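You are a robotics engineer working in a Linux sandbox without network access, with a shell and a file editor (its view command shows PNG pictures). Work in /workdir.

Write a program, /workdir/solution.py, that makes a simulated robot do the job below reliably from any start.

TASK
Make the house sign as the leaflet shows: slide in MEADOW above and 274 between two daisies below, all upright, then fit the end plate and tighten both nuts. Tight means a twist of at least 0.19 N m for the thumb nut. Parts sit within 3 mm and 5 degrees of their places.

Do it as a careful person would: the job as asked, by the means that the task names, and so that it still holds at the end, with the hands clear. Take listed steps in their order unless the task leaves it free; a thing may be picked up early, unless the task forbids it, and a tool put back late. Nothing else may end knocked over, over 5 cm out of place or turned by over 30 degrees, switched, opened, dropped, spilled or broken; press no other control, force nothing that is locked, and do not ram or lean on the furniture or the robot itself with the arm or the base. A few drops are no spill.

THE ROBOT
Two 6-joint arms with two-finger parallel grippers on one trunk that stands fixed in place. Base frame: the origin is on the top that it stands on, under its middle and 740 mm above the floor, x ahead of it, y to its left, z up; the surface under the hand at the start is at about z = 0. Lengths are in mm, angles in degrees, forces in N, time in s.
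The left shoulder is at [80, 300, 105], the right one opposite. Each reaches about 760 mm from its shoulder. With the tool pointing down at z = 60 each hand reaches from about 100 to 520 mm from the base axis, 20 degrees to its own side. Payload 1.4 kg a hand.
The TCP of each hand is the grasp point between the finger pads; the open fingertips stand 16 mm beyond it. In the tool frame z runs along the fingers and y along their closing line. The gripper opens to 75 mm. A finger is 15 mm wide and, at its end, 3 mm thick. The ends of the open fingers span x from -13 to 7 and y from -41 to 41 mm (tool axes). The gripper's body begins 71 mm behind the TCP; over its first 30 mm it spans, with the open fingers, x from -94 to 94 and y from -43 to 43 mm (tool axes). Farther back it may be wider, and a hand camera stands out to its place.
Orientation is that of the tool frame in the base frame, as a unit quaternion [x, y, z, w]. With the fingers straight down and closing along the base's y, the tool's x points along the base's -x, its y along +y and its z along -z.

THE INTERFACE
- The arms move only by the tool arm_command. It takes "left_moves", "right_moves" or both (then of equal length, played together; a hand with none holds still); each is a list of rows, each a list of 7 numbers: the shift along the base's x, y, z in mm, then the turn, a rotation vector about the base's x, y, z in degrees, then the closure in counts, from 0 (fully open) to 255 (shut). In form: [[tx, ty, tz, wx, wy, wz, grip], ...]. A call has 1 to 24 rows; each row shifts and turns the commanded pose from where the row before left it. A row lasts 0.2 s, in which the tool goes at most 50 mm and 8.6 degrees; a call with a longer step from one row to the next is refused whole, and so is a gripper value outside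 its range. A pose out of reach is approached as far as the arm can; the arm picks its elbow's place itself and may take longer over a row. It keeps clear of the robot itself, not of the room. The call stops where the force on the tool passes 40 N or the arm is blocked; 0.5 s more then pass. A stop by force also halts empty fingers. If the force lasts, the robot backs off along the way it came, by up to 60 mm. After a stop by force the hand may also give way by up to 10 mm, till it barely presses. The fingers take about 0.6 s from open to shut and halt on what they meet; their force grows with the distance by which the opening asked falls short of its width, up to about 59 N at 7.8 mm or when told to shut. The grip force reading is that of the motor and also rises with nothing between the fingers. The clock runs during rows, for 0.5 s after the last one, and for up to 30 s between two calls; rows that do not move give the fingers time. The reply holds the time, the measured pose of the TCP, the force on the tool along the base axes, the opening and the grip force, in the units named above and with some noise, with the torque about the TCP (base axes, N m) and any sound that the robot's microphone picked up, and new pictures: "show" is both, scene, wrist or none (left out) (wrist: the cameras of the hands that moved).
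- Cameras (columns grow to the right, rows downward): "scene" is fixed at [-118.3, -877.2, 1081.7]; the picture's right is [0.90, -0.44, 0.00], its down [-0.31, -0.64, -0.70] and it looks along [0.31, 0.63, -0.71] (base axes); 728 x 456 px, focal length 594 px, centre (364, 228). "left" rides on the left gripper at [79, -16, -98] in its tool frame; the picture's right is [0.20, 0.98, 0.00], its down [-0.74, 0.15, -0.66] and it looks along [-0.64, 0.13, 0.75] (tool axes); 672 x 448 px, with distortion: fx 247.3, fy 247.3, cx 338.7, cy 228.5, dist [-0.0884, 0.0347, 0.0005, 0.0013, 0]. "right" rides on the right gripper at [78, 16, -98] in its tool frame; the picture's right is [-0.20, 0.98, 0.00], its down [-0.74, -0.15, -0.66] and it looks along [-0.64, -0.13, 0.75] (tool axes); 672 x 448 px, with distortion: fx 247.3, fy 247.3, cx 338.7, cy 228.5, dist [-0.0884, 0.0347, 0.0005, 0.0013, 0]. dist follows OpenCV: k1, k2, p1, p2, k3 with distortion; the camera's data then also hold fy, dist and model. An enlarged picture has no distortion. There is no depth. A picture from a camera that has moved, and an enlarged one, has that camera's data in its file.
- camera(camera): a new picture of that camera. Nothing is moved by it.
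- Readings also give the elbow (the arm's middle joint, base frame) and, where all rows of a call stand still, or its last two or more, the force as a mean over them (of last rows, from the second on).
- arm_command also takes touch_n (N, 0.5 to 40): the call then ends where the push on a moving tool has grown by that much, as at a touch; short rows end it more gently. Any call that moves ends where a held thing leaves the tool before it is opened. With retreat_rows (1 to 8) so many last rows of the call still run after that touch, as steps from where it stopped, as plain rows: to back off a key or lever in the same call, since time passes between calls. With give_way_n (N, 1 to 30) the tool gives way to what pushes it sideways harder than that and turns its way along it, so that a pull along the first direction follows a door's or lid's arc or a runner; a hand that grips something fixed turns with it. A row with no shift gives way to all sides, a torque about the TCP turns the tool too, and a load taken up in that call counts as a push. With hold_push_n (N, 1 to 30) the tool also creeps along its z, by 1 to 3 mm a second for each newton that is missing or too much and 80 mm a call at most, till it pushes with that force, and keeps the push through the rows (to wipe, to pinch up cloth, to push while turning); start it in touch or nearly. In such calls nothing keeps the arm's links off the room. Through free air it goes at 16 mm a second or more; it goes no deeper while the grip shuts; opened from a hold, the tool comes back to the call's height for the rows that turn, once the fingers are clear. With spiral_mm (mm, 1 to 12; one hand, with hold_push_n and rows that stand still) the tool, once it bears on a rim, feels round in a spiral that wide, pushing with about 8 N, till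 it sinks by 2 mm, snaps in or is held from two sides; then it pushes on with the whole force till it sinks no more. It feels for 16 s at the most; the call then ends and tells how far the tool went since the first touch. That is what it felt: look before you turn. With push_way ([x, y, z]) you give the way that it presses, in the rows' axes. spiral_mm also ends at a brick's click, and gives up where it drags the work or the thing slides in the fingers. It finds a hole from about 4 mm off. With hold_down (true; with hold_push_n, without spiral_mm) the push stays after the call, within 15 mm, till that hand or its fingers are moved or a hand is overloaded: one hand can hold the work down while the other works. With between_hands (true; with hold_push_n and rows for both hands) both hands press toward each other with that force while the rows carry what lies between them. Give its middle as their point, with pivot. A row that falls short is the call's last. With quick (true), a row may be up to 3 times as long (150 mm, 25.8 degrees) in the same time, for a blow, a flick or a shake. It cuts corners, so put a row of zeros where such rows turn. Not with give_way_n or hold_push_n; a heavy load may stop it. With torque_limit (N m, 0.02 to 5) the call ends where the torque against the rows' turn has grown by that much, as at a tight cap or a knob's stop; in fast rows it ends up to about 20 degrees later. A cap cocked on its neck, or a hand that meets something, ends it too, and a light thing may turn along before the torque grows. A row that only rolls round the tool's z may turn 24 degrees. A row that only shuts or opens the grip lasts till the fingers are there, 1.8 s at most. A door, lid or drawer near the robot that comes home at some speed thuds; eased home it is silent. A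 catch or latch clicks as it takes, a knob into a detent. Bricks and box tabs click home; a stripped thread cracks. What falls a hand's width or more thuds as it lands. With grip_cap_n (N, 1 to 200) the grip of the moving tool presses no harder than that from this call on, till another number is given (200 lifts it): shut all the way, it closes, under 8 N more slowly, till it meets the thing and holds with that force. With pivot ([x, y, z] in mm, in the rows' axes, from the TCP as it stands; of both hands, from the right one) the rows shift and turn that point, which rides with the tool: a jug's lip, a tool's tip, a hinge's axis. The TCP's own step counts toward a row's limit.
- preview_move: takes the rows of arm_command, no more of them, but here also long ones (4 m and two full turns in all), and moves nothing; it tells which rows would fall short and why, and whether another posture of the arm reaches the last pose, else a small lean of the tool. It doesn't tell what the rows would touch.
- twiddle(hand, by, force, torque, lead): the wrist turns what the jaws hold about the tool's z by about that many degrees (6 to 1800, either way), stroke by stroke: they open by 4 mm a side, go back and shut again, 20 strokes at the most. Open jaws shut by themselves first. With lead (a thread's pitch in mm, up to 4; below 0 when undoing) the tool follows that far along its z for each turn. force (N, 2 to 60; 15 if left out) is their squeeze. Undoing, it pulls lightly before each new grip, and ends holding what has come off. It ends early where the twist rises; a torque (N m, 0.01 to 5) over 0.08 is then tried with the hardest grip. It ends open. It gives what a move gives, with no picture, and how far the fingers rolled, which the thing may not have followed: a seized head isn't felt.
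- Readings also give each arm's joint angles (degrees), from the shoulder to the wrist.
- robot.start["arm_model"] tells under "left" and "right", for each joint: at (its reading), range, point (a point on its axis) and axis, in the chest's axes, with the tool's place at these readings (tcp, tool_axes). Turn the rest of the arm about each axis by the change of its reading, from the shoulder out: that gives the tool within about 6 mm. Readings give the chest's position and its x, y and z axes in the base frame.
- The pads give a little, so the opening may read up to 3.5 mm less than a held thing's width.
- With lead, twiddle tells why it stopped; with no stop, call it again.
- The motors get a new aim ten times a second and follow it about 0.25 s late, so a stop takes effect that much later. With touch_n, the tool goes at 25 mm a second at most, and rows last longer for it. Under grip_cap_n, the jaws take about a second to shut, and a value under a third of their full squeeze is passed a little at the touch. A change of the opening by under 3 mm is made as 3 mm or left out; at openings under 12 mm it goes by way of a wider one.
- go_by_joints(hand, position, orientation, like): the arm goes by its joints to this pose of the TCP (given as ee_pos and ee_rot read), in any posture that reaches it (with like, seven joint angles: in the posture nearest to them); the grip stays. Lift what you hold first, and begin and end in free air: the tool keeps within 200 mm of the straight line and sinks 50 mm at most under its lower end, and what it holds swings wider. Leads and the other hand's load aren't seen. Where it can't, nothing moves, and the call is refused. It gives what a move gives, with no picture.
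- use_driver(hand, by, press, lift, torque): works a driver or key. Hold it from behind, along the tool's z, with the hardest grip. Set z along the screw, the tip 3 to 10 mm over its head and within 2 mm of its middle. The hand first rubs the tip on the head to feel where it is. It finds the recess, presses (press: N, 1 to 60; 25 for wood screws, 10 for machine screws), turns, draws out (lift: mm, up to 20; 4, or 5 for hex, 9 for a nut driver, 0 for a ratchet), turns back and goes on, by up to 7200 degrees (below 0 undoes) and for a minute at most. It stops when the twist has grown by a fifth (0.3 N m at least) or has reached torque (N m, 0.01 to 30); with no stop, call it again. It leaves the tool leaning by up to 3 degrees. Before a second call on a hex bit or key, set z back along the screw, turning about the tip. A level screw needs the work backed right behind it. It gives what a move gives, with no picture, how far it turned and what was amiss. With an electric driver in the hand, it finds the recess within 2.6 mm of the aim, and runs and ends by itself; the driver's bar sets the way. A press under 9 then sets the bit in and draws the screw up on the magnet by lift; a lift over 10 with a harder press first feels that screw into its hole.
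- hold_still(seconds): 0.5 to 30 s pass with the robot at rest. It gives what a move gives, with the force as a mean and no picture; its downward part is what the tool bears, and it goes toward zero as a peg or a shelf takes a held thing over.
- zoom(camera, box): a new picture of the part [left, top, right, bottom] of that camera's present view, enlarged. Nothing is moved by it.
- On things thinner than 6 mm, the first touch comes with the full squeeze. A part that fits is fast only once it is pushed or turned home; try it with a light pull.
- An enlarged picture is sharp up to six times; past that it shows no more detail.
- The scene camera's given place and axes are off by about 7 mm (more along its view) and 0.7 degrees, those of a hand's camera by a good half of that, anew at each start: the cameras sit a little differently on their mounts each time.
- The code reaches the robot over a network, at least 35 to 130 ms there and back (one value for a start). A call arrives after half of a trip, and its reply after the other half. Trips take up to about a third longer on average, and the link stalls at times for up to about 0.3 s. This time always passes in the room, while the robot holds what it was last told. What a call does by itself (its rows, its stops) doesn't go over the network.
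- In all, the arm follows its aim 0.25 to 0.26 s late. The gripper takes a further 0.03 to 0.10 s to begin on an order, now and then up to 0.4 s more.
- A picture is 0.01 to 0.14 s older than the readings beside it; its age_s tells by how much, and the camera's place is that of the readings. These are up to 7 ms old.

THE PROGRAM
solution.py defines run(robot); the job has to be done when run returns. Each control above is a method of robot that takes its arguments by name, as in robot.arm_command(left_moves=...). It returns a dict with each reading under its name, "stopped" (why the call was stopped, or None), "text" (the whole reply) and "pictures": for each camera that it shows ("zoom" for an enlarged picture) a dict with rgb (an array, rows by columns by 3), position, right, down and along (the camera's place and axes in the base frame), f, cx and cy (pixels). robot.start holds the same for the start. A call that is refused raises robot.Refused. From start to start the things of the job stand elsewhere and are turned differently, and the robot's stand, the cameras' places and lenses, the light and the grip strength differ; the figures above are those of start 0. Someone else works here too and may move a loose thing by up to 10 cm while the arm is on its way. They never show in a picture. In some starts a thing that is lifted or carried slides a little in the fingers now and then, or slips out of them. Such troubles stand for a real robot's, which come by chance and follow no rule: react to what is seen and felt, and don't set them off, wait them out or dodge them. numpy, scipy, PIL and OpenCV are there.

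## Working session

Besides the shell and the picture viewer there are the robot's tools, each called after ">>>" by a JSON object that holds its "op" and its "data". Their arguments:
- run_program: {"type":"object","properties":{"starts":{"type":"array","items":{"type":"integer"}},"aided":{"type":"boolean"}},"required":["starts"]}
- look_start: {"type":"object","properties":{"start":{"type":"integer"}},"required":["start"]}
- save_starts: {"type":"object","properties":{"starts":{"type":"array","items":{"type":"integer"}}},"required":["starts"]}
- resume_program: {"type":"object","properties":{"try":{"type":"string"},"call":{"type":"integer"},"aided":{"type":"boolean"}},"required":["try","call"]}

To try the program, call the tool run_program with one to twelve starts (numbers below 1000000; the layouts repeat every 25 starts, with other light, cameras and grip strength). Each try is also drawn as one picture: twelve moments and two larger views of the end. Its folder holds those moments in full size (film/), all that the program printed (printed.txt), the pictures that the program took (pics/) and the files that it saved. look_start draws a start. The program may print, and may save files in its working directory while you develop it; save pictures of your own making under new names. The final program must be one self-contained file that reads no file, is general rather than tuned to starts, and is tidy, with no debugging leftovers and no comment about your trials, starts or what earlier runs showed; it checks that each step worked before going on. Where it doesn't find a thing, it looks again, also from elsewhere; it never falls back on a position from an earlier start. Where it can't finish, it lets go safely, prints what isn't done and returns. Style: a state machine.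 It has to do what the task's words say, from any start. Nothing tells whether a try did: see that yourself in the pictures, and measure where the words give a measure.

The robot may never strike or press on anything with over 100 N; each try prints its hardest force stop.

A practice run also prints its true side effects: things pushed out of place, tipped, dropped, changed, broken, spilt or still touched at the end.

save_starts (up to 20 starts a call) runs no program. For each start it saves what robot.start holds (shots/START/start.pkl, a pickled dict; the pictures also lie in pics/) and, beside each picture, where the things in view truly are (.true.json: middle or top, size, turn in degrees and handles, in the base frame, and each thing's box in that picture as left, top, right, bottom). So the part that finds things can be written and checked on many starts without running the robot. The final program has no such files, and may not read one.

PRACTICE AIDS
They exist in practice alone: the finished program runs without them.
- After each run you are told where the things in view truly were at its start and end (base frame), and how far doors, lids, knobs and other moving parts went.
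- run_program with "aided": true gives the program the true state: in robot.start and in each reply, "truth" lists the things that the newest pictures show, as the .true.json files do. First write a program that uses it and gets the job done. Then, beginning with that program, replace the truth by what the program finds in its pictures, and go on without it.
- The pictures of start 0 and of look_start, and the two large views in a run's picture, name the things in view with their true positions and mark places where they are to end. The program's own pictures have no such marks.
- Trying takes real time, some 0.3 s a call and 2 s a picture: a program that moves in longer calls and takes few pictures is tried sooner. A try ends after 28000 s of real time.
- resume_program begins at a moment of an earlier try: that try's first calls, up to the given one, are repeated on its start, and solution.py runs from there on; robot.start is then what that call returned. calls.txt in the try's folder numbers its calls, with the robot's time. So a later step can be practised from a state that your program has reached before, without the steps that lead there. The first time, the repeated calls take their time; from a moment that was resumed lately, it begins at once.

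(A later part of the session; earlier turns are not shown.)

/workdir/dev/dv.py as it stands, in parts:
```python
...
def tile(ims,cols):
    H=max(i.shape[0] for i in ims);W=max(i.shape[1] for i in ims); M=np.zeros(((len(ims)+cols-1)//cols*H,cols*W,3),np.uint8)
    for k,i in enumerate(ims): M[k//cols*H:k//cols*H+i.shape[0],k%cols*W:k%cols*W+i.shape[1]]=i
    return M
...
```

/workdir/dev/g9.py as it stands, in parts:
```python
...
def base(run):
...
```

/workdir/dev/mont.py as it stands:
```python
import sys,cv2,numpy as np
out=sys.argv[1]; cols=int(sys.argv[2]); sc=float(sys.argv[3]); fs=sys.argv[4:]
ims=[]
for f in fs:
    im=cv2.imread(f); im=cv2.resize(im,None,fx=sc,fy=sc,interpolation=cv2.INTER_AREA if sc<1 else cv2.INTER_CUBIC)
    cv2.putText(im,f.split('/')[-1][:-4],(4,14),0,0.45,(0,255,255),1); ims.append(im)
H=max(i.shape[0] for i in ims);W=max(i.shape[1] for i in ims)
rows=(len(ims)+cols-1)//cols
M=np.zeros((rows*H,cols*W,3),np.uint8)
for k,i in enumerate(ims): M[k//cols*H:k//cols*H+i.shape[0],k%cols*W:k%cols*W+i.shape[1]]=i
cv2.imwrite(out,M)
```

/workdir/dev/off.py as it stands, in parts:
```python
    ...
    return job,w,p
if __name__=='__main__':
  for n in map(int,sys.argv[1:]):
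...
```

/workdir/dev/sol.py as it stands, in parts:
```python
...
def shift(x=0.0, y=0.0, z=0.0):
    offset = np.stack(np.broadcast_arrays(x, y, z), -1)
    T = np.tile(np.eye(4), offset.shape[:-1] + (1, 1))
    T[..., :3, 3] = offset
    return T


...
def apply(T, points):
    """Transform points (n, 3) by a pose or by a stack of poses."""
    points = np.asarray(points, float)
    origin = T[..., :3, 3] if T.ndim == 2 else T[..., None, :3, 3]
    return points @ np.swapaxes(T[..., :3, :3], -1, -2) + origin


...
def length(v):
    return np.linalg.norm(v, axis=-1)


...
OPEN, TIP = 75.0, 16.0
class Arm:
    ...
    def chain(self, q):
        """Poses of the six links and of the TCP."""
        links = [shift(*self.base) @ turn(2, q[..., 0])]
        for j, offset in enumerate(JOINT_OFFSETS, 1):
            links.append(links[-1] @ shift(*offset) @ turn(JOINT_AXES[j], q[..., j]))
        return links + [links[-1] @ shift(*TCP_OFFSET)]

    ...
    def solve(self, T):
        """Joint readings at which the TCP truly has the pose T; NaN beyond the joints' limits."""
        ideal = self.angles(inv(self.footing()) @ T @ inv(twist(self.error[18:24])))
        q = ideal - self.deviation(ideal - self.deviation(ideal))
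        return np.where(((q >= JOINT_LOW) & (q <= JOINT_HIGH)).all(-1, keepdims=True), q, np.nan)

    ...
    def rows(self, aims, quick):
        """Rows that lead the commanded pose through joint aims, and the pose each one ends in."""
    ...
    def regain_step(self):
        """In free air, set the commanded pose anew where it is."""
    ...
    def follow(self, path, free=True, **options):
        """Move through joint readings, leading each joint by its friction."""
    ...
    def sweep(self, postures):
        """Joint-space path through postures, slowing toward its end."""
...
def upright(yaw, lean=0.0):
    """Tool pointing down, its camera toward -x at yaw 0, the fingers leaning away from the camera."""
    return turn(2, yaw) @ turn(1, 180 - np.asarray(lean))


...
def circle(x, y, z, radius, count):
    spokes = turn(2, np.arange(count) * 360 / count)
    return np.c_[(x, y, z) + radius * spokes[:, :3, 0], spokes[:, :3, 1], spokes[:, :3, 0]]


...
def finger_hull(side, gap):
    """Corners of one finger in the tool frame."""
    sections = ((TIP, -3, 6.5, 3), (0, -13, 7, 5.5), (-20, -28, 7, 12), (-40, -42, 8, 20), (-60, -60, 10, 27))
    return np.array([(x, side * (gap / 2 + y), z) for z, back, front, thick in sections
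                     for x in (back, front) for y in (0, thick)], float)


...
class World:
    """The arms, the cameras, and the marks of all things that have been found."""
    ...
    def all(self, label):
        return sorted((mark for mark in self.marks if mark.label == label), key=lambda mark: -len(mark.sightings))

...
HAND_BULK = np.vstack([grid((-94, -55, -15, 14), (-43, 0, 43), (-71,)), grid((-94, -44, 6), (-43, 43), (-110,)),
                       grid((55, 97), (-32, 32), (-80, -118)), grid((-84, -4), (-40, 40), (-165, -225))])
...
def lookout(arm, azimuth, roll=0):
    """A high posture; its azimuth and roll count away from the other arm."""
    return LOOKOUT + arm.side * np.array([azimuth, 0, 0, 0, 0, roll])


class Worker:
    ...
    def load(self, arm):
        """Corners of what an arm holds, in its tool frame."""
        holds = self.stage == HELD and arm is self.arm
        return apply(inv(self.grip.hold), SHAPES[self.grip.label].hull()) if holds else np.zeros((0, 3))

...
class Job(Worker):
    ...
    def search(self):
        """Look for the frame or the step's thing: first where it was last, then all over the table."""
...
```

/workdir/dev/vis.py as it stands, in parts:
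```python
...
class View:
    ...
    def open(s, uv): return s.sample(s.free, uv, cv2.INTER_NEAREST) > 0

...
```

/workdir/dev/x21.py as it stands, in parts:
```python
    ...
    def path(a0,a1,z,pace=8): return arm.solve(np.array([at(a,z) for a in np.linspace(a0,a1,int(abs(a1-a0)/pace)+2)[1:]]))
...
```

```bash
cd /workdir && grep -n "plate" runs/022_start0/log.txt | head -5; sed -n '/-- choose plate/,$p' runs/022_start0/log.txt | head -70 | cut -c1-200; cat dev/harness.py
```

```text
664:-- choose plate #694 879s
665:-- search plate #694 879s
666:around v362 0.89/166 0.70/134 0.75/130 plate [465.3  81.6  -2.9] plate [251.2 -13.    6.7] plate [298.8  -8.4   6.8]
667:-- choose plate #697 885s
669:-- approach plate #697 885s
-- choose plate #694 879s
-- search plate #694 879s
around v362 0.89/166 0.70/134 0.75/130 plate [465.3  81.6  -2.9] plate [251.2 -13.    6.7] plate [298.8  -8.4   6.8]
-- choose plate #697 885s
grip left 14.00 15 0.37 [465.3  81.6   0. ]
-- approach plate #697 885s
measure v363 0.99/160
at [-3.1  4.6  0.4  0.   0.  -0.4]
-- grasp plate #699 887s
lowered [ 1.  -0.   2.8] 0.28 [0.8, -0.4, 0.3]
gap 13.30 14.00
-- carry plate #706 892s
to True [131.    0.   17.7] 180.00
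-- lay_plate plate #707 894s
hold v364 0.98/126 [-0.5 -0.8 -1.1  0.2 -0.1 -0.1]
frame v365 0.94/366 [-1.2 -0.1  0.1  0.2  0.1 -0. ]
over [-0.1  0.9 -0.8] 0.14
lowered [-0.3  0.3  0. ] 0.12 [-0.6, -0.5, -1.1]
lowered [-0.6 -0.1  1.3] 0.31 [-0.1, 0.0, 0.8]
-- check_plate plate #718 904s
frame v366 0.98/365 [-0.2 -0.3 -0.7  0.   0.  -0. ]
inspect v367 0.81/135 [ 132.4   -4.8   22.8   -0.5   -2.1 -179.7] left 15
-- take_again plate #721 906s
-- choose plate #721 906s
grip right 14.00 0 0.00 [123.5  19.2  22.1]
-- approach plate #721 907s
measure v368 0.86/159 0.87/160
at [ 1.3 -4.9 -1.2 -2.7 -3.6 -0.4]
-- grasp plate #724 913s
lowered [-0.2 -0.4  0.5] 0.18 [-0.5, -0.9, 0.7]
gap 13.60 14.00
-- carry plate #729 918s
to True [131.    0.   17.7] 180.00
-- lay_plate plate #730 919s
hold v369 0.97/104 [-0.9  0.6 -5.4  2.9 -0.1  0.5]
frame v370 1.00/345 [-2.1 -0.3  0.1 -0.3 -0.1 -0.1]
over [-0.5 -0.2 -0. ] 0.16
lowered [0.4 1.9 4.9] 0.34 [-0.3, 2.6, 5.6]
lowered [ 0.1  1.9 18.7] 1.51 [1.0, 0.2, 10.9]
-- check_plate plate #740 932s
frame v371 0.98/340 [-0.2 -0.7  0.  -0.2 -0.   0.1]
inspect v372 0.90/166 [133.9   3.3  24.    1.1  -2.4 179.6] right 0
-- take_again plate #743 935s
-- choose plate #743 935s
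grip right 14.00 0 0.00 [122.   11.3  24. ]
-- approach plate #743 935s
measure v373 0.89/163 0.89/171
at [ 0.   0.4 -0.  -0.2 -0.8 -0. ]
-- grasp plate #744 937s
lowered [-0.7  0.4  2. ] 0.38 [0.1, 1.1, 0.9]
gap 13.30 14.00
-- carry plate #748 941s
to True [131.    0.   17.7] 180.00
-- lay_plate plate #749 942s
hold v374 0.87/96 [ -0.8   0.7 -10.2   2.3  -0.    0.3]
frame v375 1.00/350 [-1.6  0.3  0.1 -0.2 -0.1 -0.2]
over [-0.6  0.1 -0.2] 0.30
lowered [-0.1  1.5  5.1] 0.17 [-0.3, 2.5, 4.6]
lowered [ 0.2 -1.4  0.7] 0.44 [0.1, 1.3, -0.3]
lowered [-1.7 -1.6  5.2] 0.54 [-0.6, -0.3, 1.8]
-- check_plate plate #762 962s
frame v376 0.98/338 [-0.5 -0.7 -0.  -0.2  0.1  0.1]
inspect v377 0.85/156 [133.3   3.3  27.1  14.4  -1.9 179. ] right 0
-- take_again plate #765 964s
-- choose plate #765 964s
grip right 14.00 15 0.78 [122.9  11.4  27.1]
-- approach plate #765 964s
measure v378 0.72/146 0.82/167
at [-0.9 -0.3  2.1 -2.4 -0.8 -1. ]
-- grasp plate #767 967s
"""development only: logs all calls and replies"""
import pickle, time, traceback, numpy as np
class Tap:
    def __init__(s, robot):
        s._r=robot; s.start=robot.start; s.Refused=robot.Refused; s.f=open('tap.pkl','wb'); s.count=0
        pickle.dump(dict(robot.start),s.f); s.txt=open('tap.txt','w'); s.truth=robot.start.get('truth')
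    def __getattr__(s,name):
        def call(**kw):
            t=time.time()
            try: r=getattr(s._r,name)(**kw)
            except s._r.Refused as e:
                pickle.dump((name,kw,('refused',str(e))),s.f); s.txt.write(f'{s.count} {name} REFUSED {e}\n'); s.count+=1; raise
            s.count+=1; pickle.dump((name,kw,dict(r)),s.f); s.f.flush()
            if r.get('truth'): s.truth=r['truth']
            k={a:(b if 'moves' not in a else len(b)) for a,b in kw.items()}
            extra=[l for l in r['text'].split('\n') if not l.startswith(('left_','right_','chest','time_s'))]
            s.txt.write(f"{s.count} {name} {k} t={r.get('time_s')} real={time.time()-t:.1f} stop={r.get('stopped')} {' | '.join(extra)[:400]}\n"); s.txt.flush()
            return r
        return call
def load(run):
    f=open(f'/workdir/runs/{run}/tap.pkl','rb'); start=pickle.load(f); calls=[]
    while True:
        try: calls.append(pickle.load(f))
        except (EOFError,pickle.UnpicklingError): return start,calls
class Refused(Exception): pass
class Replay:
    """feeds the logged replies back in order"""
    Refused=Refused
    def __init__(s,run): s.start,s.calls=load(run); s.count=0; s.truth=s.start.get('truth')
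    def __getattr__(s,name):
        def call(**kw):
            if s.count>=len(s.calls): raise SystemExit('end of log')
            n,k,r=s.calls[s.count]; s.count+=1
            if n!=name: raise SystemExit(f'diverged at {s.count}: {name} vs {n}')
            if isinstance(r,tuple): raise Refused(r[1])
            if r.get('truth'): s.truth=r['truth']
            return r
        return call
```

```bash
cd /workdir && kill 4996; sed -n '108,130p' runs/022_start5/tap.txt | cut -c1-420; grep -h -i "short" runs/022_start*/tap.txt | cut -c1-500 | head -20
```

```text
108 arm_command {'left_moves': 3} t=195.3 real=0.5 stop=None left joints allow a turn about the tool's z of: [40.0, 0.0]
109 arm_command {'left_moves': 3} t=196.4 real=0.5 stop=None left hand out of reach, approached as far as the arm can: row 2 (row 2: the arm would meet the robot's body; short by 5.0 mm and 0.0 degrees) | left joints allow a turn about the tool's z of: [20.0, 0.0]
110 arm_command {'left_moves': 1} t=197.3 real=0.4 stop=None left joints allow a turn about the tool's z of: [10.0, 0.0]
111 arm_command {'left_moves': 5} t=199.0 real=0.9 stop=None left joints allow a turn about the tool's z of: [20.0, -10.0]
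112 go_by_joints {'hand': 'left', 'position': [176.2, 263.5, 73.1], 'orientation': [0.5406, 0.8404, -0.022, 0.0318]} t=200.0 real=0.5 stop=None 
113 arm_command {'left_moves': 11} t=202.9 real=1.2 stop=None left joints allow a turn about the tool's z of: [0.0, -10.0]
114 zoom {'camera': 'left', 'box': [244, 52, 482, 211]} t=None real=0.6 stop=None 2.66 times; it has an f, cx and cy of its own
115 arm_command {'left_moves': 4} t=204.6 real=0.7 stop=None left hand out of reach, approached as far as the arm can: row 1 (row 1: the arm would meet the robot's body; short by 8.0 mm and 1.0 degrees) | left joints allow a turn about the tool's z of: [0.0, -10.0]
116 arm_command {'left_moves': 1} t=205.7 real=0.5 stop=None left joints allow a turn about the tool's z of: [0.0, -10.0]
117 go_by_joints {'hand': 'left', 'position': [177.9, 272.2, 76.4], 'orientation': [0.5364, 0.828, -0.0776, 0.1437]} t=207.0 real=0.6 stop=None 
118 arm_command {'left_moves': 7} t=209.1 real=0.9 stop=None left joints allow a turn about the tool's z of: [60.0, -20.0]
119 zoom {'camera': 'left', 'box': [231, 102, 462, 256]} t=None real=0.6 stop=None 2.80 times; it has an f, cx and cy of its own
120 arm_command {'left_moves': 4} t=210.8 real=0.7 stop=None left hand out of reach, approached as far as the arm can: row 4 (row 4: the arm would meet the robot's body; short by 4.0 mm and 0.0 degrees) | left joints allow a turn about the tool's z of: [60.0, 0.0]
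121 arm_command {'left_moves': 1} t=211.7 real=0.5 stop=None left joints allow a turn about the tool's z of: [50.0, 0.0]
122 arm_command {'left_moves': 5} t=213.3 real=0.7 stop=None left joints allow a turn about the tool's z of: [60.0, -10.0]
123 go_by_joints {'hand': 'left', 'position': [173.0, 261.9, 68.1], 'orientation': [0.5363, 0.8393, 0.042, -0.0781]} t=214.4 real=0.5 stop=None 
124 arm_command {'left_moves': 15} t=215.9 real=0.7 stop=None left hand out of reach, approached as far as the arm can: row 4 (row 4: the arm would meet the robot's body; short by 1.0 mm and 5.0 degrees) | left joints allow a turn about the tool's z of: [60.0, 0.0]
124 go_by_joints REFUSED it found no way there; nothing moved
125 go_by_joints REFUSED it found no way there; nothing moved
126 go_by_joints REFUSED it found no way there; nothing moved
127 go_by_joints REFUSED it found no way there; nothing moved
128 go_by_joints REFUSED it found no way there; nothing moved
129 go_by_joints REFUSED it found no way there; nothing moved
87 arm_command {'left_moves': 3} t=157.3 real=0.6 stop=None left hand out of reach, approached as far as the arm can: row 3 (row 3: the arm would meet the robot's body; short by 4.0 mm and 0.0 degrees) | left joints allow a turn about the tool's z of: [80.0, -120.0]
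108 arm_command {'left_moves': 11} t=181.1 real=1.2 stop=None left hand out of reach, approached as far as the arm can: row 11 (row 11: the arm would meet the robot's body; short by 4.0 mm and 1.0 degrees) | left joints allow a turn about the tool's z of: [100.0, -120.0]
110 arm_command {'left_moves': 5} t=183.0 real=0.3 stop=None left hand out of reach, approached as far as the arm can: row 1 (row 1: the arm would meet the robot's body; short by 3.0 mm and 4.0 degrees) | left joints allow a turn about the tool's z of: [100.0, -120.0]
114 arm_command {'left_moves': 4} t=187.5 real=0.6 stop=None left hand out of reach, approached as far as the arm can: row 4 (row 4: the arm would meet the robot's body; short by 4.0 mm and 0.0 degrees) | left joints allow a turn about the tool's z of: [120.0, -130.0]
263 arm_command {'left_moves': 3} t=384.9 real=0.6 stop=None left hand out of reach, approached as far as the arm can: row 3 (row 3: the arm would meet the robot's body; short by 7.0 mm and 0.0 degrees) | left joints allow a turn about the tool's z of: [70.0, -40.0]
438 arm_command {'right_moves': 3} t=635.4 real=0.4 stop=None right hand out of reach, approached as far as the arm can: row 1 (row 1: the arm would meet the robot's body; short by 6.0 mm and 1.0 degrees) | right joints allow a turn about the tool's z of: [0.0, -10.0]
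102 arm_command {'left_moves': 9} t=191.4 real=1.0 stop=None left hand out of reach, approached as far as the arm can: row 8 (row 8: the arm would meet the robot's body; short by 10.0 mm and 1.0 degrees) | left joints allow a turn about the tool's z of: [0.0, -70.0]
109 arm_command {'left_moves': 3} t=196.4 real=0.5 stop=None left hand out of reach, approached as far as the arm can: row 2 (row 2: the arm would meet the robot's body; short by 5.0 mm and 0.0 degrees) | left joints allow a turn about the tool's z of: [20.0, 0.0]
115 arm_command {'left_moves': 4} t=204.6 real=0.7 stop=None left hand out of reach, approached as far as the arm can: row 1 (row 1: the arm would meet the robot's body; short by 8.0 mm and 1.0 degrees) | left joints allow a turn about the tool's z of: [0.0, -10.0]
120 arm_command {'left_moves': 4} t=210.8 real=0.7 stop=None left hand out of reach, approached as far as the arm can: row 4 (row 4: the arm would meet the robot's body; short by 4.0 mm and 0.0 degrees) | left joints allow a turn about the tool's z of: [60.0, 0.0]
124 arm_command {'left_moves': 15} t=215.9 real=0.7 stop=None left hand out of reach, approached as far as the arm can: row 4 (row 4: the arm would meet the robot's body; short by 1.0 mm and 5.0 degrees) | left joints allow a turn about the tool's z of: [60.0, 0.0]
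```

```bash
cd /workdir && sed -n '560,664p' runs/022_start0/log.txt | cut -c1-160; cd runs/022_start0/dbg && python /workdir/dev/mont.py /workdir/tmp/m.png 2 0.8 v364* v365* v366* v367*
```

```text
lowered [-1.7 -1.  -1.2] 0.33 [-2.9, -0.1, 2.3]
gap 40.60 42.00
-- carry 7 #577 752s
to False [300. 225.   0.] 150.00
-- put_down 7 #578 755s
hold v338 0.86/84 [-0.2 -2.5 -3.3 -9.2 -0.3 -0. ]
lowered [-0.4  1.7  0.9] 0.24 [-0.3, -0.3, 0.8]
-- choose 7 #584 761s
grip left 42.00 0 0.18 [299.7 226.8   0. ]
-- approach 7 #584 761s
measure v339 1.00/142
at [-0.8  2.1 -0.6  0.   0.   0.2]
-- grasp 7 #587 765s
lowered [1.6 0.  1. ] 0.43 [0.4, -0.4, 0.9]
gap 40.60 42.00
-- carry 7 #592 769s
to True [131.  -33.2  14.4] 0.00
-- lay_tile 7 #593 771s
hold v340 1.00/94 [ 0.5  0.1 -2.4 -0.1 -0.2 -0.1]
frame v341 0.98/510 [ 0.4  0.5  0.6  0.2  0.  -0.1]
lowered [-0.5  0.3  0.3] 0.10 [0.6, -1.3, 2.0]
-- check_tile 7 #600 777s
frame v342 0.96/526 [-0.3 -0.8 -0.3  0.   0.2  0.1]
inspect v343 0.86/122 [132.3 -32.7  14.5  -0.9  -0.3   0.2] right 0
-- slide_tile 7 #604 782s
lowered [0.2 0.5 0.4] 0.41 [1.5, 0.1, 1.4]
push 140.07 [0.2 0.2 1. ] [-1.1, -1.5, 0.0]
push 126.80 [0.8 0.9 1. ] [-0.4, -0.9, 0.4]
push 113.53 [1.9 0.7 0.6] [-1.4, -2.4, 0.6]
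push 100.27 [3. 0. 0.] [-1.9, -1.2, 0.2]
push 87.00 [2.9 0.5 0.7] [-1.9, -1.1, 1.0]
-- check_tile 7 #615 793s
frame v344 0.97/304 [-1.1  0.6  0.5  0.3 -0.  -0.1]
inspect v345 0.99/82 [ 72.8 -34.2  14.   -0.   -0.1   0.1] right 0
-- advance 7 #618 795s
-- choose 4 #618 795s
grip right 42.00 30 1.29 [ 555.4 -282.6    0. ]
-- approach 4 #618 796s
measure v346 1.00/142
at [-1.3  2.1  0.3  0.   0.  -0.2]
-- grasp 4 #620 799s
lowered [-0.9  0.9  0.5] 0.10 [-1.6, 0.2, 1.2]
gap 40.60 42.00
-- carry 4 #625 803s
to True [131.  -33.2  14.4] 0.00
-- lay_tile 4 #626 807s
hold v347 0.82/82 [ 0.7  5.4 -2.7 -7.7  0.2 -0.1]
frame v348 1.00/356 [ 0.5  0.9 -0.7  0.   0.   0. ]
lowered [-0.8 -2.2  5.9] 0.71 [-0.2, -1.0, 5.3]
-- check_tile 4 #636 818s
frame v349 0.97/508 [-0.7 -0.1 -0.2  0.1  0.2 -0. ]
inspect v350 0.86/122 [131.8 -32.8  14.6  -0.8  -0.5  -0.2] right 0
-- slide_tile 4 #639 821s
lowered [-0.7 -0.9 -1.8] 0.17 [-0.6, -3.7, -0.5]
push 139.62 [ 1.  -0.3 -0.2] [-1.0, -0.9, -0.2]
push 126.47 [1.5 0.  0.1] [-2.2, -2.2, 0.1]
push 113.31 [ 2.2 -0.1  1.5] [-2.1, -1.4, 0.3]
push 100.16 [1.9 0.7 1.3] [-0.6, -2.2, -0.5]
push 87.00 [2.2 0.9 1.7] [-0.8, -1.7, 0.3]
-- check_tile 4 #649 832s
frame v351 0.98/304 [-1.1  0.4  0.4  0.3  0.1 -0.2]
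inspect v352 1.00/83 [ 72.7 -33.5  14.   -0.   -0.1   0.4] right 0
-- advance 4 #652 834s
-- choose daisy #652 834s
grip right 55.00 0 3.13 [ 262.9 -193.3    0. ]
-- approach daisy #652 834s
measure v353 1.00/142
at [ 2.3  0.4  0.   0.   0.  -0.3]
-- grasp daisy #654 836s
lowered [-0.8 -0.2  0.4] 0.28 [0.8, 1.1, 1.1]
gap 53.90 55.00
-- carry daisy #658 840s
to False [ 225. -225.    0.] 150.00
-- put_down daisy #659 844s
hold v354 0.99/100 [-1.5 -0.6 -1.2  0.2  0.4  0.3]
lowered [ 0.3 -0.3 -0.2] 0.28 [-0.4, 0.7, 2.5]
-- choose daisy #665 849s
grip right 42.00 0 0.02 [ 225.2 -225.3    0. ]
-- approach daisy #665 849s
measure v355 1.00/142
at [ 1.  -0.3 -1.3  0.   0.   0.2]
-- grasp daisy #667 851s
lowered [0.5 0.9 0. ] 0.14 [-0.2, 0.4, 0.8]
gap 40.60 42.00
-- carry daisy #671 855s
to True [131.  -33.2  14.4] 0.00
-- lay_tile daisy #672 857s
hold v356 1.00/92 [ 0.6  0.8  0.7  0.5  0.1 -0.1]
frame v357 0.98/469 [ 0.5 -0.1 -0.4  0.1  0.   0. ]
lowered [-0.4  0.4  1. ] 0.40 [-0.3, 0.8, 1.7]
-- check_tile daisy #678 862s
frame v358 0.96/497 [-0.6 -0.5 -0.6  0.   0.2 -0.2]
inspect v359 0.86/122 [132.6 -32.7  14.7  -0.8  -0.5   0.7] right 0
-- slide_tile daisy #681 865s
lowered [-0.6  0.9  0. ] 0.21 [0.4, 0.1, 0.7]
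push 140.32 [2.1 1.  0.8] [-0.4, -2.1, 0.3]
push 126.99 [2.  1.  1.1] [-1.5, -1.8, -0.2]
push 113.66 [3.  0.9 1.1] [-1.6, -1.5, 0.4]
push 100.33 [3.5 1.2 1.4] [-2.2, -2.0, 0.0]
push 87.00 [11.4  1.   1.4] [-3.6, -2.6, -1.0]
-- check_tile daisy #691 877s
frame v360 0.97/334 [-1.2  0.5  0.3  0.3  0.  -0.1]
inspect v361 1.00/84 [ 82.4 -33.3  14.   -0.1  -0.1   0.2] right 0
-- advance daisy #694 879s
-- choose plate #694 879s
```

View /workdir/tmp/m.png

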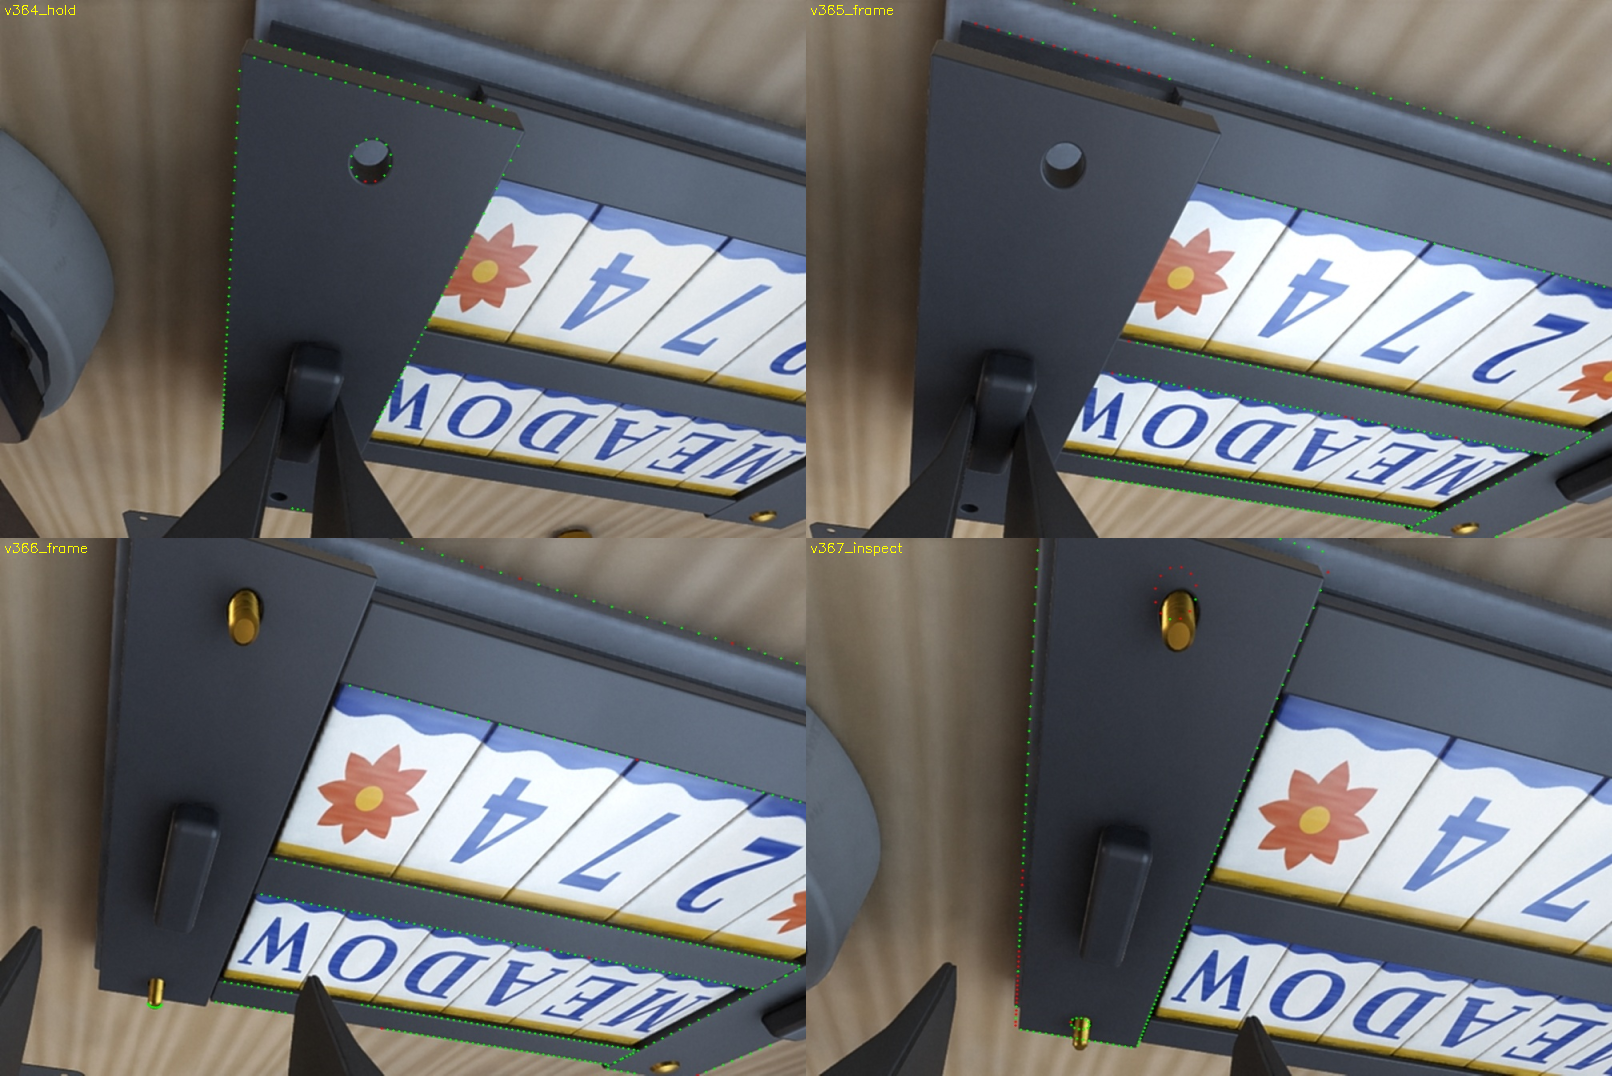

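```bash
cd /workdir
cat build.py; cat > dev/x31.py <<'E'
import pickle,re
def run(robot):
    w=World(robot); rng=np.random.default_rng(int(abs(robot.start['left_ee_pos'][0])*10)); out=[]
    for arm in w.arms:
        arm.error=arm.error*0; arm.regain_step(); arm.follow(arm.sweep([lookout(arm,20)]))
    for arm in w.arms:
        arm.follow(arm.sweep([lookout(arm,-10)])); n=0
        while n<330:
            mast=n%2; centre=np.zeros(2) if mast else arm.base[:2]
            d=rng.uniform(-50,50) if mast else rng.uniform(-110,110)
            R=upright(rng.uniform(0,360),rng.choice([-30,-15,0,0,0,15,30,41])); z=rng.choice([18,45,70])
            rs=np.arange(220,20,-10.); T=shift(centre[0]+rs*np.cos(np.radians(d)),centre[1]+rs*np.sin(np.radians(d)),z)@R
            q=arm.solve(T); ok=~np.isnan(q[:,0]); k=len(q) if ok.all() else ok.argmin()
            if k<6: continue
            Ts=np.concatenate([arm.chain(np.linspace(arm.q,q[0],5)[1:-1])[-1],T[:k]]); P=arm.command; rows=[]
            for G in Ts:
                rows.append([*(G[:3,3]-P[:3,3]).round(2).tolist(),*Rotation.from_matrix(G[:3,:3]@P[:3,:3].T).as_rotvec(degrees=True).round(2).tolist(),0]); P=G
            try: txt=robot.preview_move(**{arm.name+'_moves':rows})['text']
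            except robot.Refused as e: txt='REFUSED '+str(e)
            out.append(dict(arm=arm.name,base=arm.base,mast=mast,T=Ts,q=q[:k],text=txt)); n+=1
        arm.follow(arm.sweep([lookout(arm,20)]))
    pickle.dump(out,open('body.pkl','wb'))
E
python build.py dev/x31.py
```

```text
"""build.py [extra.py]  -> solution.py from src/*.py (+ a development tail)"""
import glob,sys,re
text=''.join(open(f).read() for f in sorted(glob.glob('/workdir/src/*.py')))
open('/workdir/dev/sol.py','w').write(text+'\n\ndef note(*words):\n    pass\n')
if not sys.argv[1:]:
    text=''.join(l for l in text.splitlines(True) if not l.lstrip().startswith('note(') and not l.rstrip().endswith('# dev'))
if sys.argv[1:]!=['lib']: open('/workdir/solution.py','w').write(text+''.join('\n\n'+open(f).read() for f in sys.argv[1:]))
```

>>> {"op": "run_program", "data": {"starts": [5,0]}}

```text
start 5: the program ran to its end; ended at 115 s after 668 calls; force stops 0; side effects: none; picture: runs/023_start5/film.png
truly, at the start (base frame, mm): slate sign frame middle [343.0, 158.0, 19.0], turned -90.0 degrees; letter m tile middle [121.0, 140.0, 4.0], turned -7.0 degrees; letter e tile middle [180.0, 276.0, 4.0], turned -156.0 degrees; letter a tile middle [340.0, 388.0, 4.0], turned 118.0 degrees; letter d tile middle [270.0, -158.0, 4.0], turned -63.0 degrees; letter o tile middle [463.0, 505.0, 4.0], turned -114.0 degrees; letter w tile middle [136.0, 50.0, 4.0], turned 137.0 degrees; daisy tile middle [502.0, 607.0, 4.0], turned -83.0 degrees; number two tile middle [404.0, -72.0, 4.0], turned 96.0 degrees; number seven tile middle [185.0, 393.0, 4.0], turned 131.0 degrees; number four tile middle [420.0, -178.0, 4.0], turned 153.0 degrees; daisy tile middle [176.0, -127.0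, 4.0], turned -135.0 degrees; end plate middle [490.0, 202.0, 10.0], turned 0.0 degrees; thumb nut middle [462.0, 404.0, 7.0], turned 130.0 degrees; thumb nut middle [465.0, 0.0, 7.0], turned 76.0 degrees; sun picture tile middle [368.0, -367.0, 5.0], turned 2.0 degrees
truly, at the end (base frame, mm): slate sign frame middle [343.0, 158.0, 19.0], turned -90.0 degrees; letter m tile middle [121.0, 140.0, 4.0], turned -7.0 degrees; letter e tile middle [180.0, 276.0, 4.0], turned -156.0 degrees; letter a tile middle [340.0, 388.0, 4.0], turned 118.0 degrees; letter d tile middle [270.0, -158.0, 4.0], turned -63.0 degrees; letter o tile middle [463.0, 505.0, 4.0], turned -114.0 degrees; letter w tile middle [136.0, 50.0, 4.0], turned 137.0 degrees; daisy tile middle [502.0, 607.0, 4.0], turned -83.0 degrees; number two tile middle [404.0, -72.0, 4.0], turned 96.0 degrees; number seven tile middle [185.0, 393.0, 4.0], turned 131.0 degrees; number four tile middle [420.0, -178.0, 4.0], turned 153.0 degrees; daisy tile middle [176.0, -127.0, 4.0], turned -135.0 degrees; end plate middle [490.0, 202.0, 10.0], turned 0.0 degrees; thumb nut middle [462.0, 404.0, 7.0], turned 130.0 degrees; thumb nut middle [465.0, 0.0, 7.0], turned 76.0 degrees; sun picture tile middle [368.0, -367.0, 5.0], turned 2.0 degrees

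start 0: the program ran to its end; ended at 50 s after 668 calls; force stops 0; side effects: none; picture: runs/023_start0/film.png
truly, at the start (base frame, mm): slate sign frame middle [258.0, 13.0, 19.0], turned -180.0 degrees; letter m tile middle [425.0, -220.0, 4.0], turned -133.0 degrees; letter e tile middle [183.0, 236.0, 4.0], turned -132.0 degrees; letter a tile middle [275.0, 332.0, 4.0], turned -2.0 degrees; letter d tile middle [271.0, -296.0, 4.0], turned -57.0 degrees; letter o tile middle [311.0, 402.0, 4.0], turned -103.0 degrees; letter w tile middle [227.0, -409.0, 4.0], turned 10.0 degrees; daisy tile middle [293.0, 198.0, 4.0], turned -149.0 degrees; number two tile middle [425.0, -320.0, 4.0], turned 136.0 degrees; number seven tile middle [557.0, 396.0, 4.0], turned 90.0 degrees; number four tile middle [556.0, -284.0, 4.0], turned 155.0 degrees; daisy tile middle [264.0, -195.0, 4.0], turned -87.0 degrees; end plate middle [463.0, 84.0, 10.0], turned 1.0 degrees; thumb nut middle [399.0, 227.0, 7.0], turned 91.0 degrees; thumb nut middle [348.0, -146.0, 7.0], turned -90.0 degrees; number five tile middle [369.0, 330.0, 4.0], turned -94.0 degrees
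truly, at the end (base frame, mm): slate sign frame middle [258.0, 13.0, 19.0], turned -180.0 degrees; letter m tile middle [425.0, -220.0, 4.0], turned -133.0 degrees; letter e tile middle [183.0, 236.0, 4.0], turned -132.0 degrees; letter a tile middle [275.0, 332.0, 4.0], turned -2.0 degrees; letter d tile middle [271.0, -296.0, 4.0], turned -57.0 degrees; letter o tile middle [311.0, 402.0, 4.0], turned -103.0 degrees; letter w tile middle [227.0, -409.0, 4.0], turned 10.0 degrees; daisy tile middle [293.0, 198.0, 4.0], turned -149.0 degrees; number two tile middle [425.0, -320.0, 4.0], turned 136.0 degrees; number seven tile middle [557.0, 396.0, 4.0], turned 90.0 degrees; number four tile middle [556.0, -284.0, 4.0], turned 155.0 degrees; daisy tile middle [264.0, -195.0, 4.0], turned -87.0 degrees; end plate middle [463.0, 84.0, 10.0], turned 1.0 degrees; thumb nut middle [399.0, 227.0, 7.0], turned 91.0 degrees; number five tile middle [369.0, 330.0, 4.0], turned -94.0 degrees; sun picture tile middle [368.0, -567.0, 5.0], turned 2.0 degrees
```

```bash
cd /workdir && cat > dev/g31.py <<'E'
import pickle,re,collections,sys
sys.path.insert(0,'/workdir/dev')
from sol import *
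np.set_printoptions(precision=1,suppress=True,linewidth=200)
for run in ('023_start5','023_start0'):
    D=pickle.load(open(f'/workdir/runs/{run}/body.pkl','rb'))
    print(run,collections.Counter(tuple(sorted(set(re.findall(r'row[s]? [\d\-, to]+: ([^;)]*)',d['text'])))) for d in D).most_common(8))
    for d in D[:6]: print(d['mast'],len(d['T']),d['text'][:400].replace('\n',' | '))
E
python dev/g31.py
```

```text
023_start5 [(("the arm would meet the robot's body",), 621), ((), 38), (('the arm would meet the other arm',), 1)]
0 21 left hand would fall short: row 12, 13, 14, 15, 16, 17, 18, 19, 20, 21 (row 12: the arm would meet the robot's body; short by 11.0 mm and 0.0 degrees; no clear posture reaches the last pose from here)
1 23 left hand would fall short: row 17, 18, 19, 20, 21, 22, 23 (row 17: the arm would meet the robot's body; short by 10.0 mm and 0.0 degrees; no clear posture reaches the last pose from here)
0 23 left hand would fall short: row 12, 13, 14, 15, 16, 17, 18, 19, 20, 21, 22, 23 (row 12: the arm would meet the robot's body; short by 11.0 mm and 0.0 degrees; no clear posture reaches the last pose from here)
1 23 left hand would fall short: row 17, 18, 19, 20, 21, 22, 23 (row 17: the arm would meet the robot's body; short by 11.0 mm and 0.0 degrees; no clear posture reaches the last pose from here)
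0 23 left hand would fall short: row 16, 17, 18, 19, 20, 21, 22, 23 (row 16: the arm would meet the robot's body; short by 6.0 mm and 0.0 degrees; no clear posture reaches the last pose from here)
1 23 left hand would fall short: row 17, 18, 19, 20, 21, 22, 23 (row 17: the arm would meet the robot's body; short by 12.0 mm and 0.0 degrees; no clear posture reaches the last pose from here)
023_start0 [(("the arm would meet the robot's body",), 630), ((), 27), (('the arm would meet the other arm',), 3)]
0 23 left hand would fall short: row 11, 12, 13, 14, 15, 16, 17, 18, 19, 20, 21, 22, 23 (row 11: the arm would meet the robot's body; short by 5.0 mm and 0.0 degrees; no clear posture reaches the last pose from here)
1 23 left hand would fall short: row 20, 21, 22, 23 (row 20: the arm would meet the robot's body; short by 5.0 mm and 0.0 degrees; no clear posture reaches the last pose from here)
0 22 left hand would fall short: row 15, 16, 17, 18, 19, 20, 21, 22 (row 15: the arm would meet the robot's body; short by 6.0 mm and 0.0 degrees; no clear posture reaches the last pose from here)
1 23 left hand would fall short: row 13, 14, 15, 16, 17, 18, 19, 20, 21, 22, 23 (row 13: the arm would meet the robot's body; short by 9.0 mm and 0.0 degrees; no clear posture reaches the last pose from here)
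0 23 left hand would fall short: row 14, 15, 16, 17, 18, 19, 20, 21, 22, 23 (row 14: the arm would meet the robot's body; short by 12.0 mm and 0.0 degrees; no clear posture reaches the last pose from here)
1 23 left hand would fall short: row 17, 18, 19, 20, 21, 22, 23 (row 17: the arm would meet the robot's body; short by 5.0 mm and 0.0 degrees; no clear posture reaches the last pose from here)
```

```bash
cd /workdir && cat > dev/g31.py <<'E'
import pickle,re,collections,sys
sys.path.insert(0,'/workdir/dev')
from sol import *
from scipy.spatial import ConvexHull
np.set_printoptions(precision=1,suppress=True,linewidth=200)
def data(run):
    D=pickle.load(open(f'/workdir/runs/{run}/body.pkl','rb')); out=[]
    for d in D:
        m=re.search(r"\(row (\d+): the arm would meet the robot's body; short by ([\d.]+) mm and ([\d.]+)",d['text'])
        if not m: continue
        k=int(m[1])-1
        if k<4 or float(m[3])>1: continue
        u=d['T'][k-1][:3,3]-d['T'][k][:3,3]; T=shift(*(u/10*min(float(m[2]),12)))@d['T'][k]
        out.append((d['arm'],d['mast'],T,d['base']))
    return out
def dense(gap):
    P=[]
    for pts in (finger_hull(1,gap),finger_hull(-1,gap),HAND_BULK[:16],HAND_BULK[18:26],np.r_[HAND_BULK[12:18],HAND_BULK[26:]]):
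        for a,b in itertools.combinations(pts,2):
            if (np.abs(a-b)<1e-6).sum()>=1: P+=list(np.linspace(a,b,max(2,int(length(a-b)/6))))
    return np.array(P)
if __name__=='__main__':
    P=dense(OPEN); print(P.shape)
    ims=[]
    for run in ('023_start5','023_start0'):
        B=data(run); print(len(B),B[0][3])
        W=np.concatenate([apply(T,P) for a,m,T,b in B]); row=[]
        for z0,z1 in ((0,30),(30,60),(60,90),(90,130),(130,180),(180,300)):
            im=np.full((840,260,3),255,np.uint8); S=W[(W[:,2]>=z0)&(W[:,2]<z1)]
            i=np.round(420-S[:,1]).astype(int); j=np.round(S[:,0]+60).astype(int); ok=(i>=0)&(i<840)&(j>=0)&(j<260); im[i[ok],j[ok]]=(200,120,0)
            for g in range(-400,401,100): im[420-g]=0
            for g in (0,100): im[:,g+60]=0
            for c in ((0,0),(80,300),(80,-300)): cv2.circle(im,(c[0]+60,420-c[1]),58,(0,0,255))
            cv2.putText(im,f'{z0}-{z1}',(5,15),0,.5,(0,0,0)); row.append(im)
        ims.append(np.hstack(row))
    cv2.imwrite('/workdir/tmp/m.png',cv2.resize(np.vstack(ims),None,fx=.9,fy=.9,interpolation=cv2.INTER_AREA))
E
python dev/g31.py
```

```text
(2790, 3)
584 [ 60. 300. 105.]
586 [ 60. 300. 105.]
```

View /workdir/tmp/m.png

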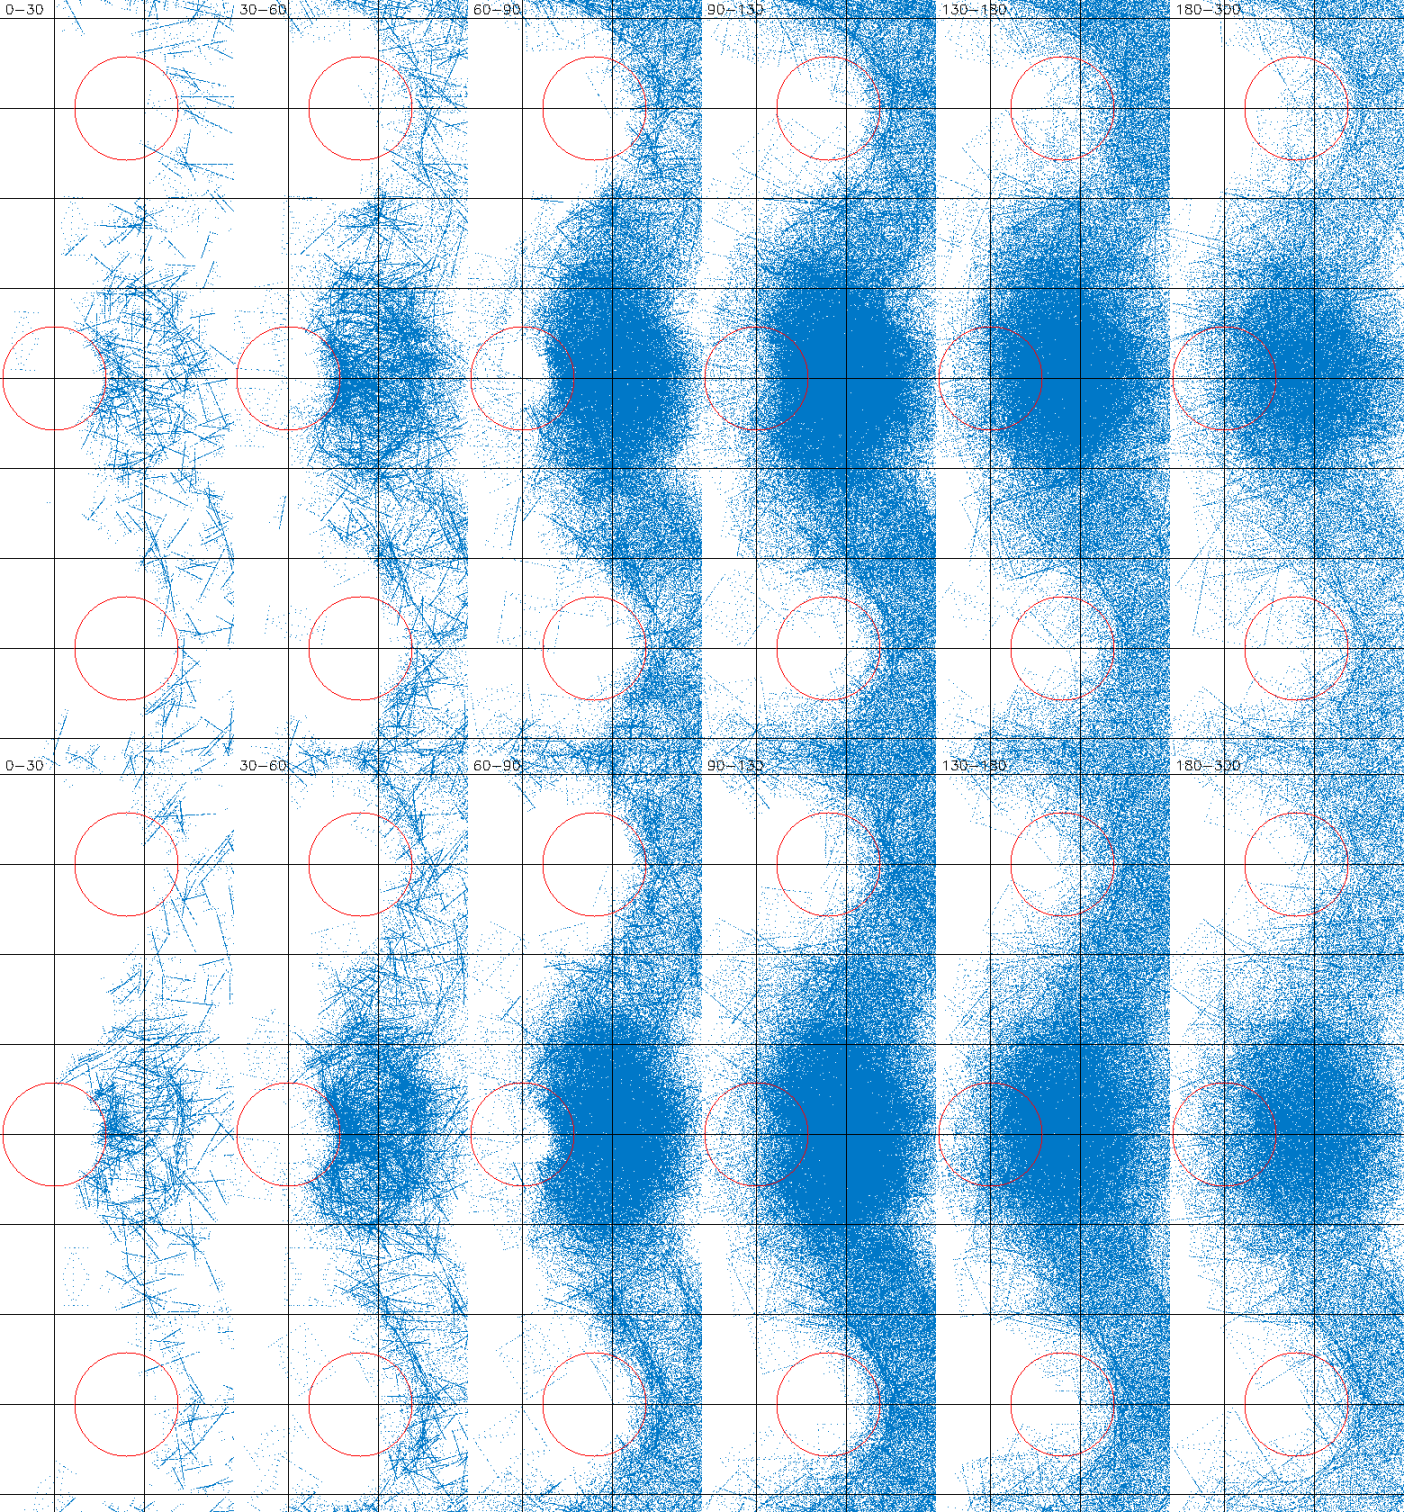

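```bash
cd /workdir && cat > dev/g32.py <<'E'
import sys; sys.path.insert(0,'/workdir/dev')
from g31 import *
from scipy.optimize import least_squares
B=data('023_start5')+data('023_start0')
T=np.array([b[2] for b in B]); side=np.array([1 if b[0]=='left' else -1 for b in B]); mast=np.array([b[1] for b in B])
S0=np.array([[0,39,10,6],[0,-39,10,6],[-15,45,-25,20],[-15,-45,-25,20],[-44,0,-90,48],[-44,0,-150,40],[79,-16,-98,28],[-44,0,-200,40],[-30,35,-60,25],[-30,-35,-60,25],[40,-10,-100,25.]])
O0=np.array([[60,300,45,150],[60,-300,45,150],[0,0,45,60],[0,0,20,120],[80,300,40,110],[80,-300,40,110.]])
def dist(S,O,T,side):
    P=np.tile(S[:,:3],(len(T),1,1)); P[:,:,1]*=side[:,None]
    W=np.einsum('nij,nkj->nki',T[:,:3,:3],P)+T[:,None,:3,3]
    r=np.hypot(W[:,:,None,0]-O[:,0],W[:,:,None,1]-O[:,1])-O[:,2]; h=W[:,:,None,2]-O[:,3]
    return np.hypot(np.maximum(r,0),np.maximum(h,0))+np.minimum(np.maximum(r,h),0)-S[:,3,None]
def res(x):
    S,O=x[:S0.size].reshape(-1,4),x[S0.size:].reshape(-1,4)
    return np.r_[dist(S,O,T,side).min((1,2)),.1*(S-S0).ravel(),.05*(O-O0).ravel()]
x=np.r_[S0.ravel(),O0.ravel()]
for f in (8,3): x=least_squares(res,x,loss='soft_l1',f_scale=f,max_nfev=60).x
S,O=x[:S0.size].reshape(-1,4),x[S0.size:].reshape(-1,4); d=dist(S,O,T,side); e=d.min((1,2))
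print(S,O,sep='\n'); 
for m in (0,1): print(m,np.percentile(e[mast==m],[1,5,25,50,75,95,99]))
print(np.bincount(d.reshape(len(d),-1).argmin(1),minlength=d[0].size).reshape(d[0].shape))
n=len(data('023_start5')); print(np.median(e[:n]),np.median(e[n:]))
E
python dev/g32.py
```

```text
[[   0.8   27.3   -7.2   -0.4]
 [   0.4  -37.9   -9.9    2.1]
 [   1.1   53.5   -7.7   -1.1]
 [   4.8  -54.4  -36.6   -5.1]
 [ -67.7  -41.9  -77.2   18. ]
 [ -38.6   85.7 -138.    -2.5]
 [  91.3  -13.7  -83.5   -4.6]
 [  57.7  -41.9 -203.     3.6]
 [ -45.9   22.8  -75.2   32.4]
 [ -25.9  -31.5  -44.8   14.6]
 [   3.8  -96.2  -90.9  -25.1]]
[[  49.3  312.    84.5  157.4]
 [  52.5 -308.7   82.4  157.8]
 [   1.9   -0.1   58.5   77.1]
 [  -4.9   -0.7   39.4  132.2]
 [  28.   279.   107.4   78. ]
 [  57.7 -236.2   57.2   78.3]]
0 [-23.8 -15.6  -3.9   0.2   3.3  16.5  23.7]
1 [-9.6 -6.5 -1.7  0.   1.4 10.2 21.2]
[[  1   1  56   1   8   4]
 [  7   4 137   3  24  18]
 [ 42  30  22   0  23  16]
 [ 10  20  67  10   8  11]
 [ 14  14  46  74   4   6]
 [ 14  23   0   0   0   0]
 [ 79  66  21  51  12   7]
 [  8   8   0   6   0   0]
 [ 25  28  28  19   3   1]
 [  0   0  31   1   3   6]
 [ 17  28   0   4   0   0]]
0.011212858228394518 0.18926593683805115
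```

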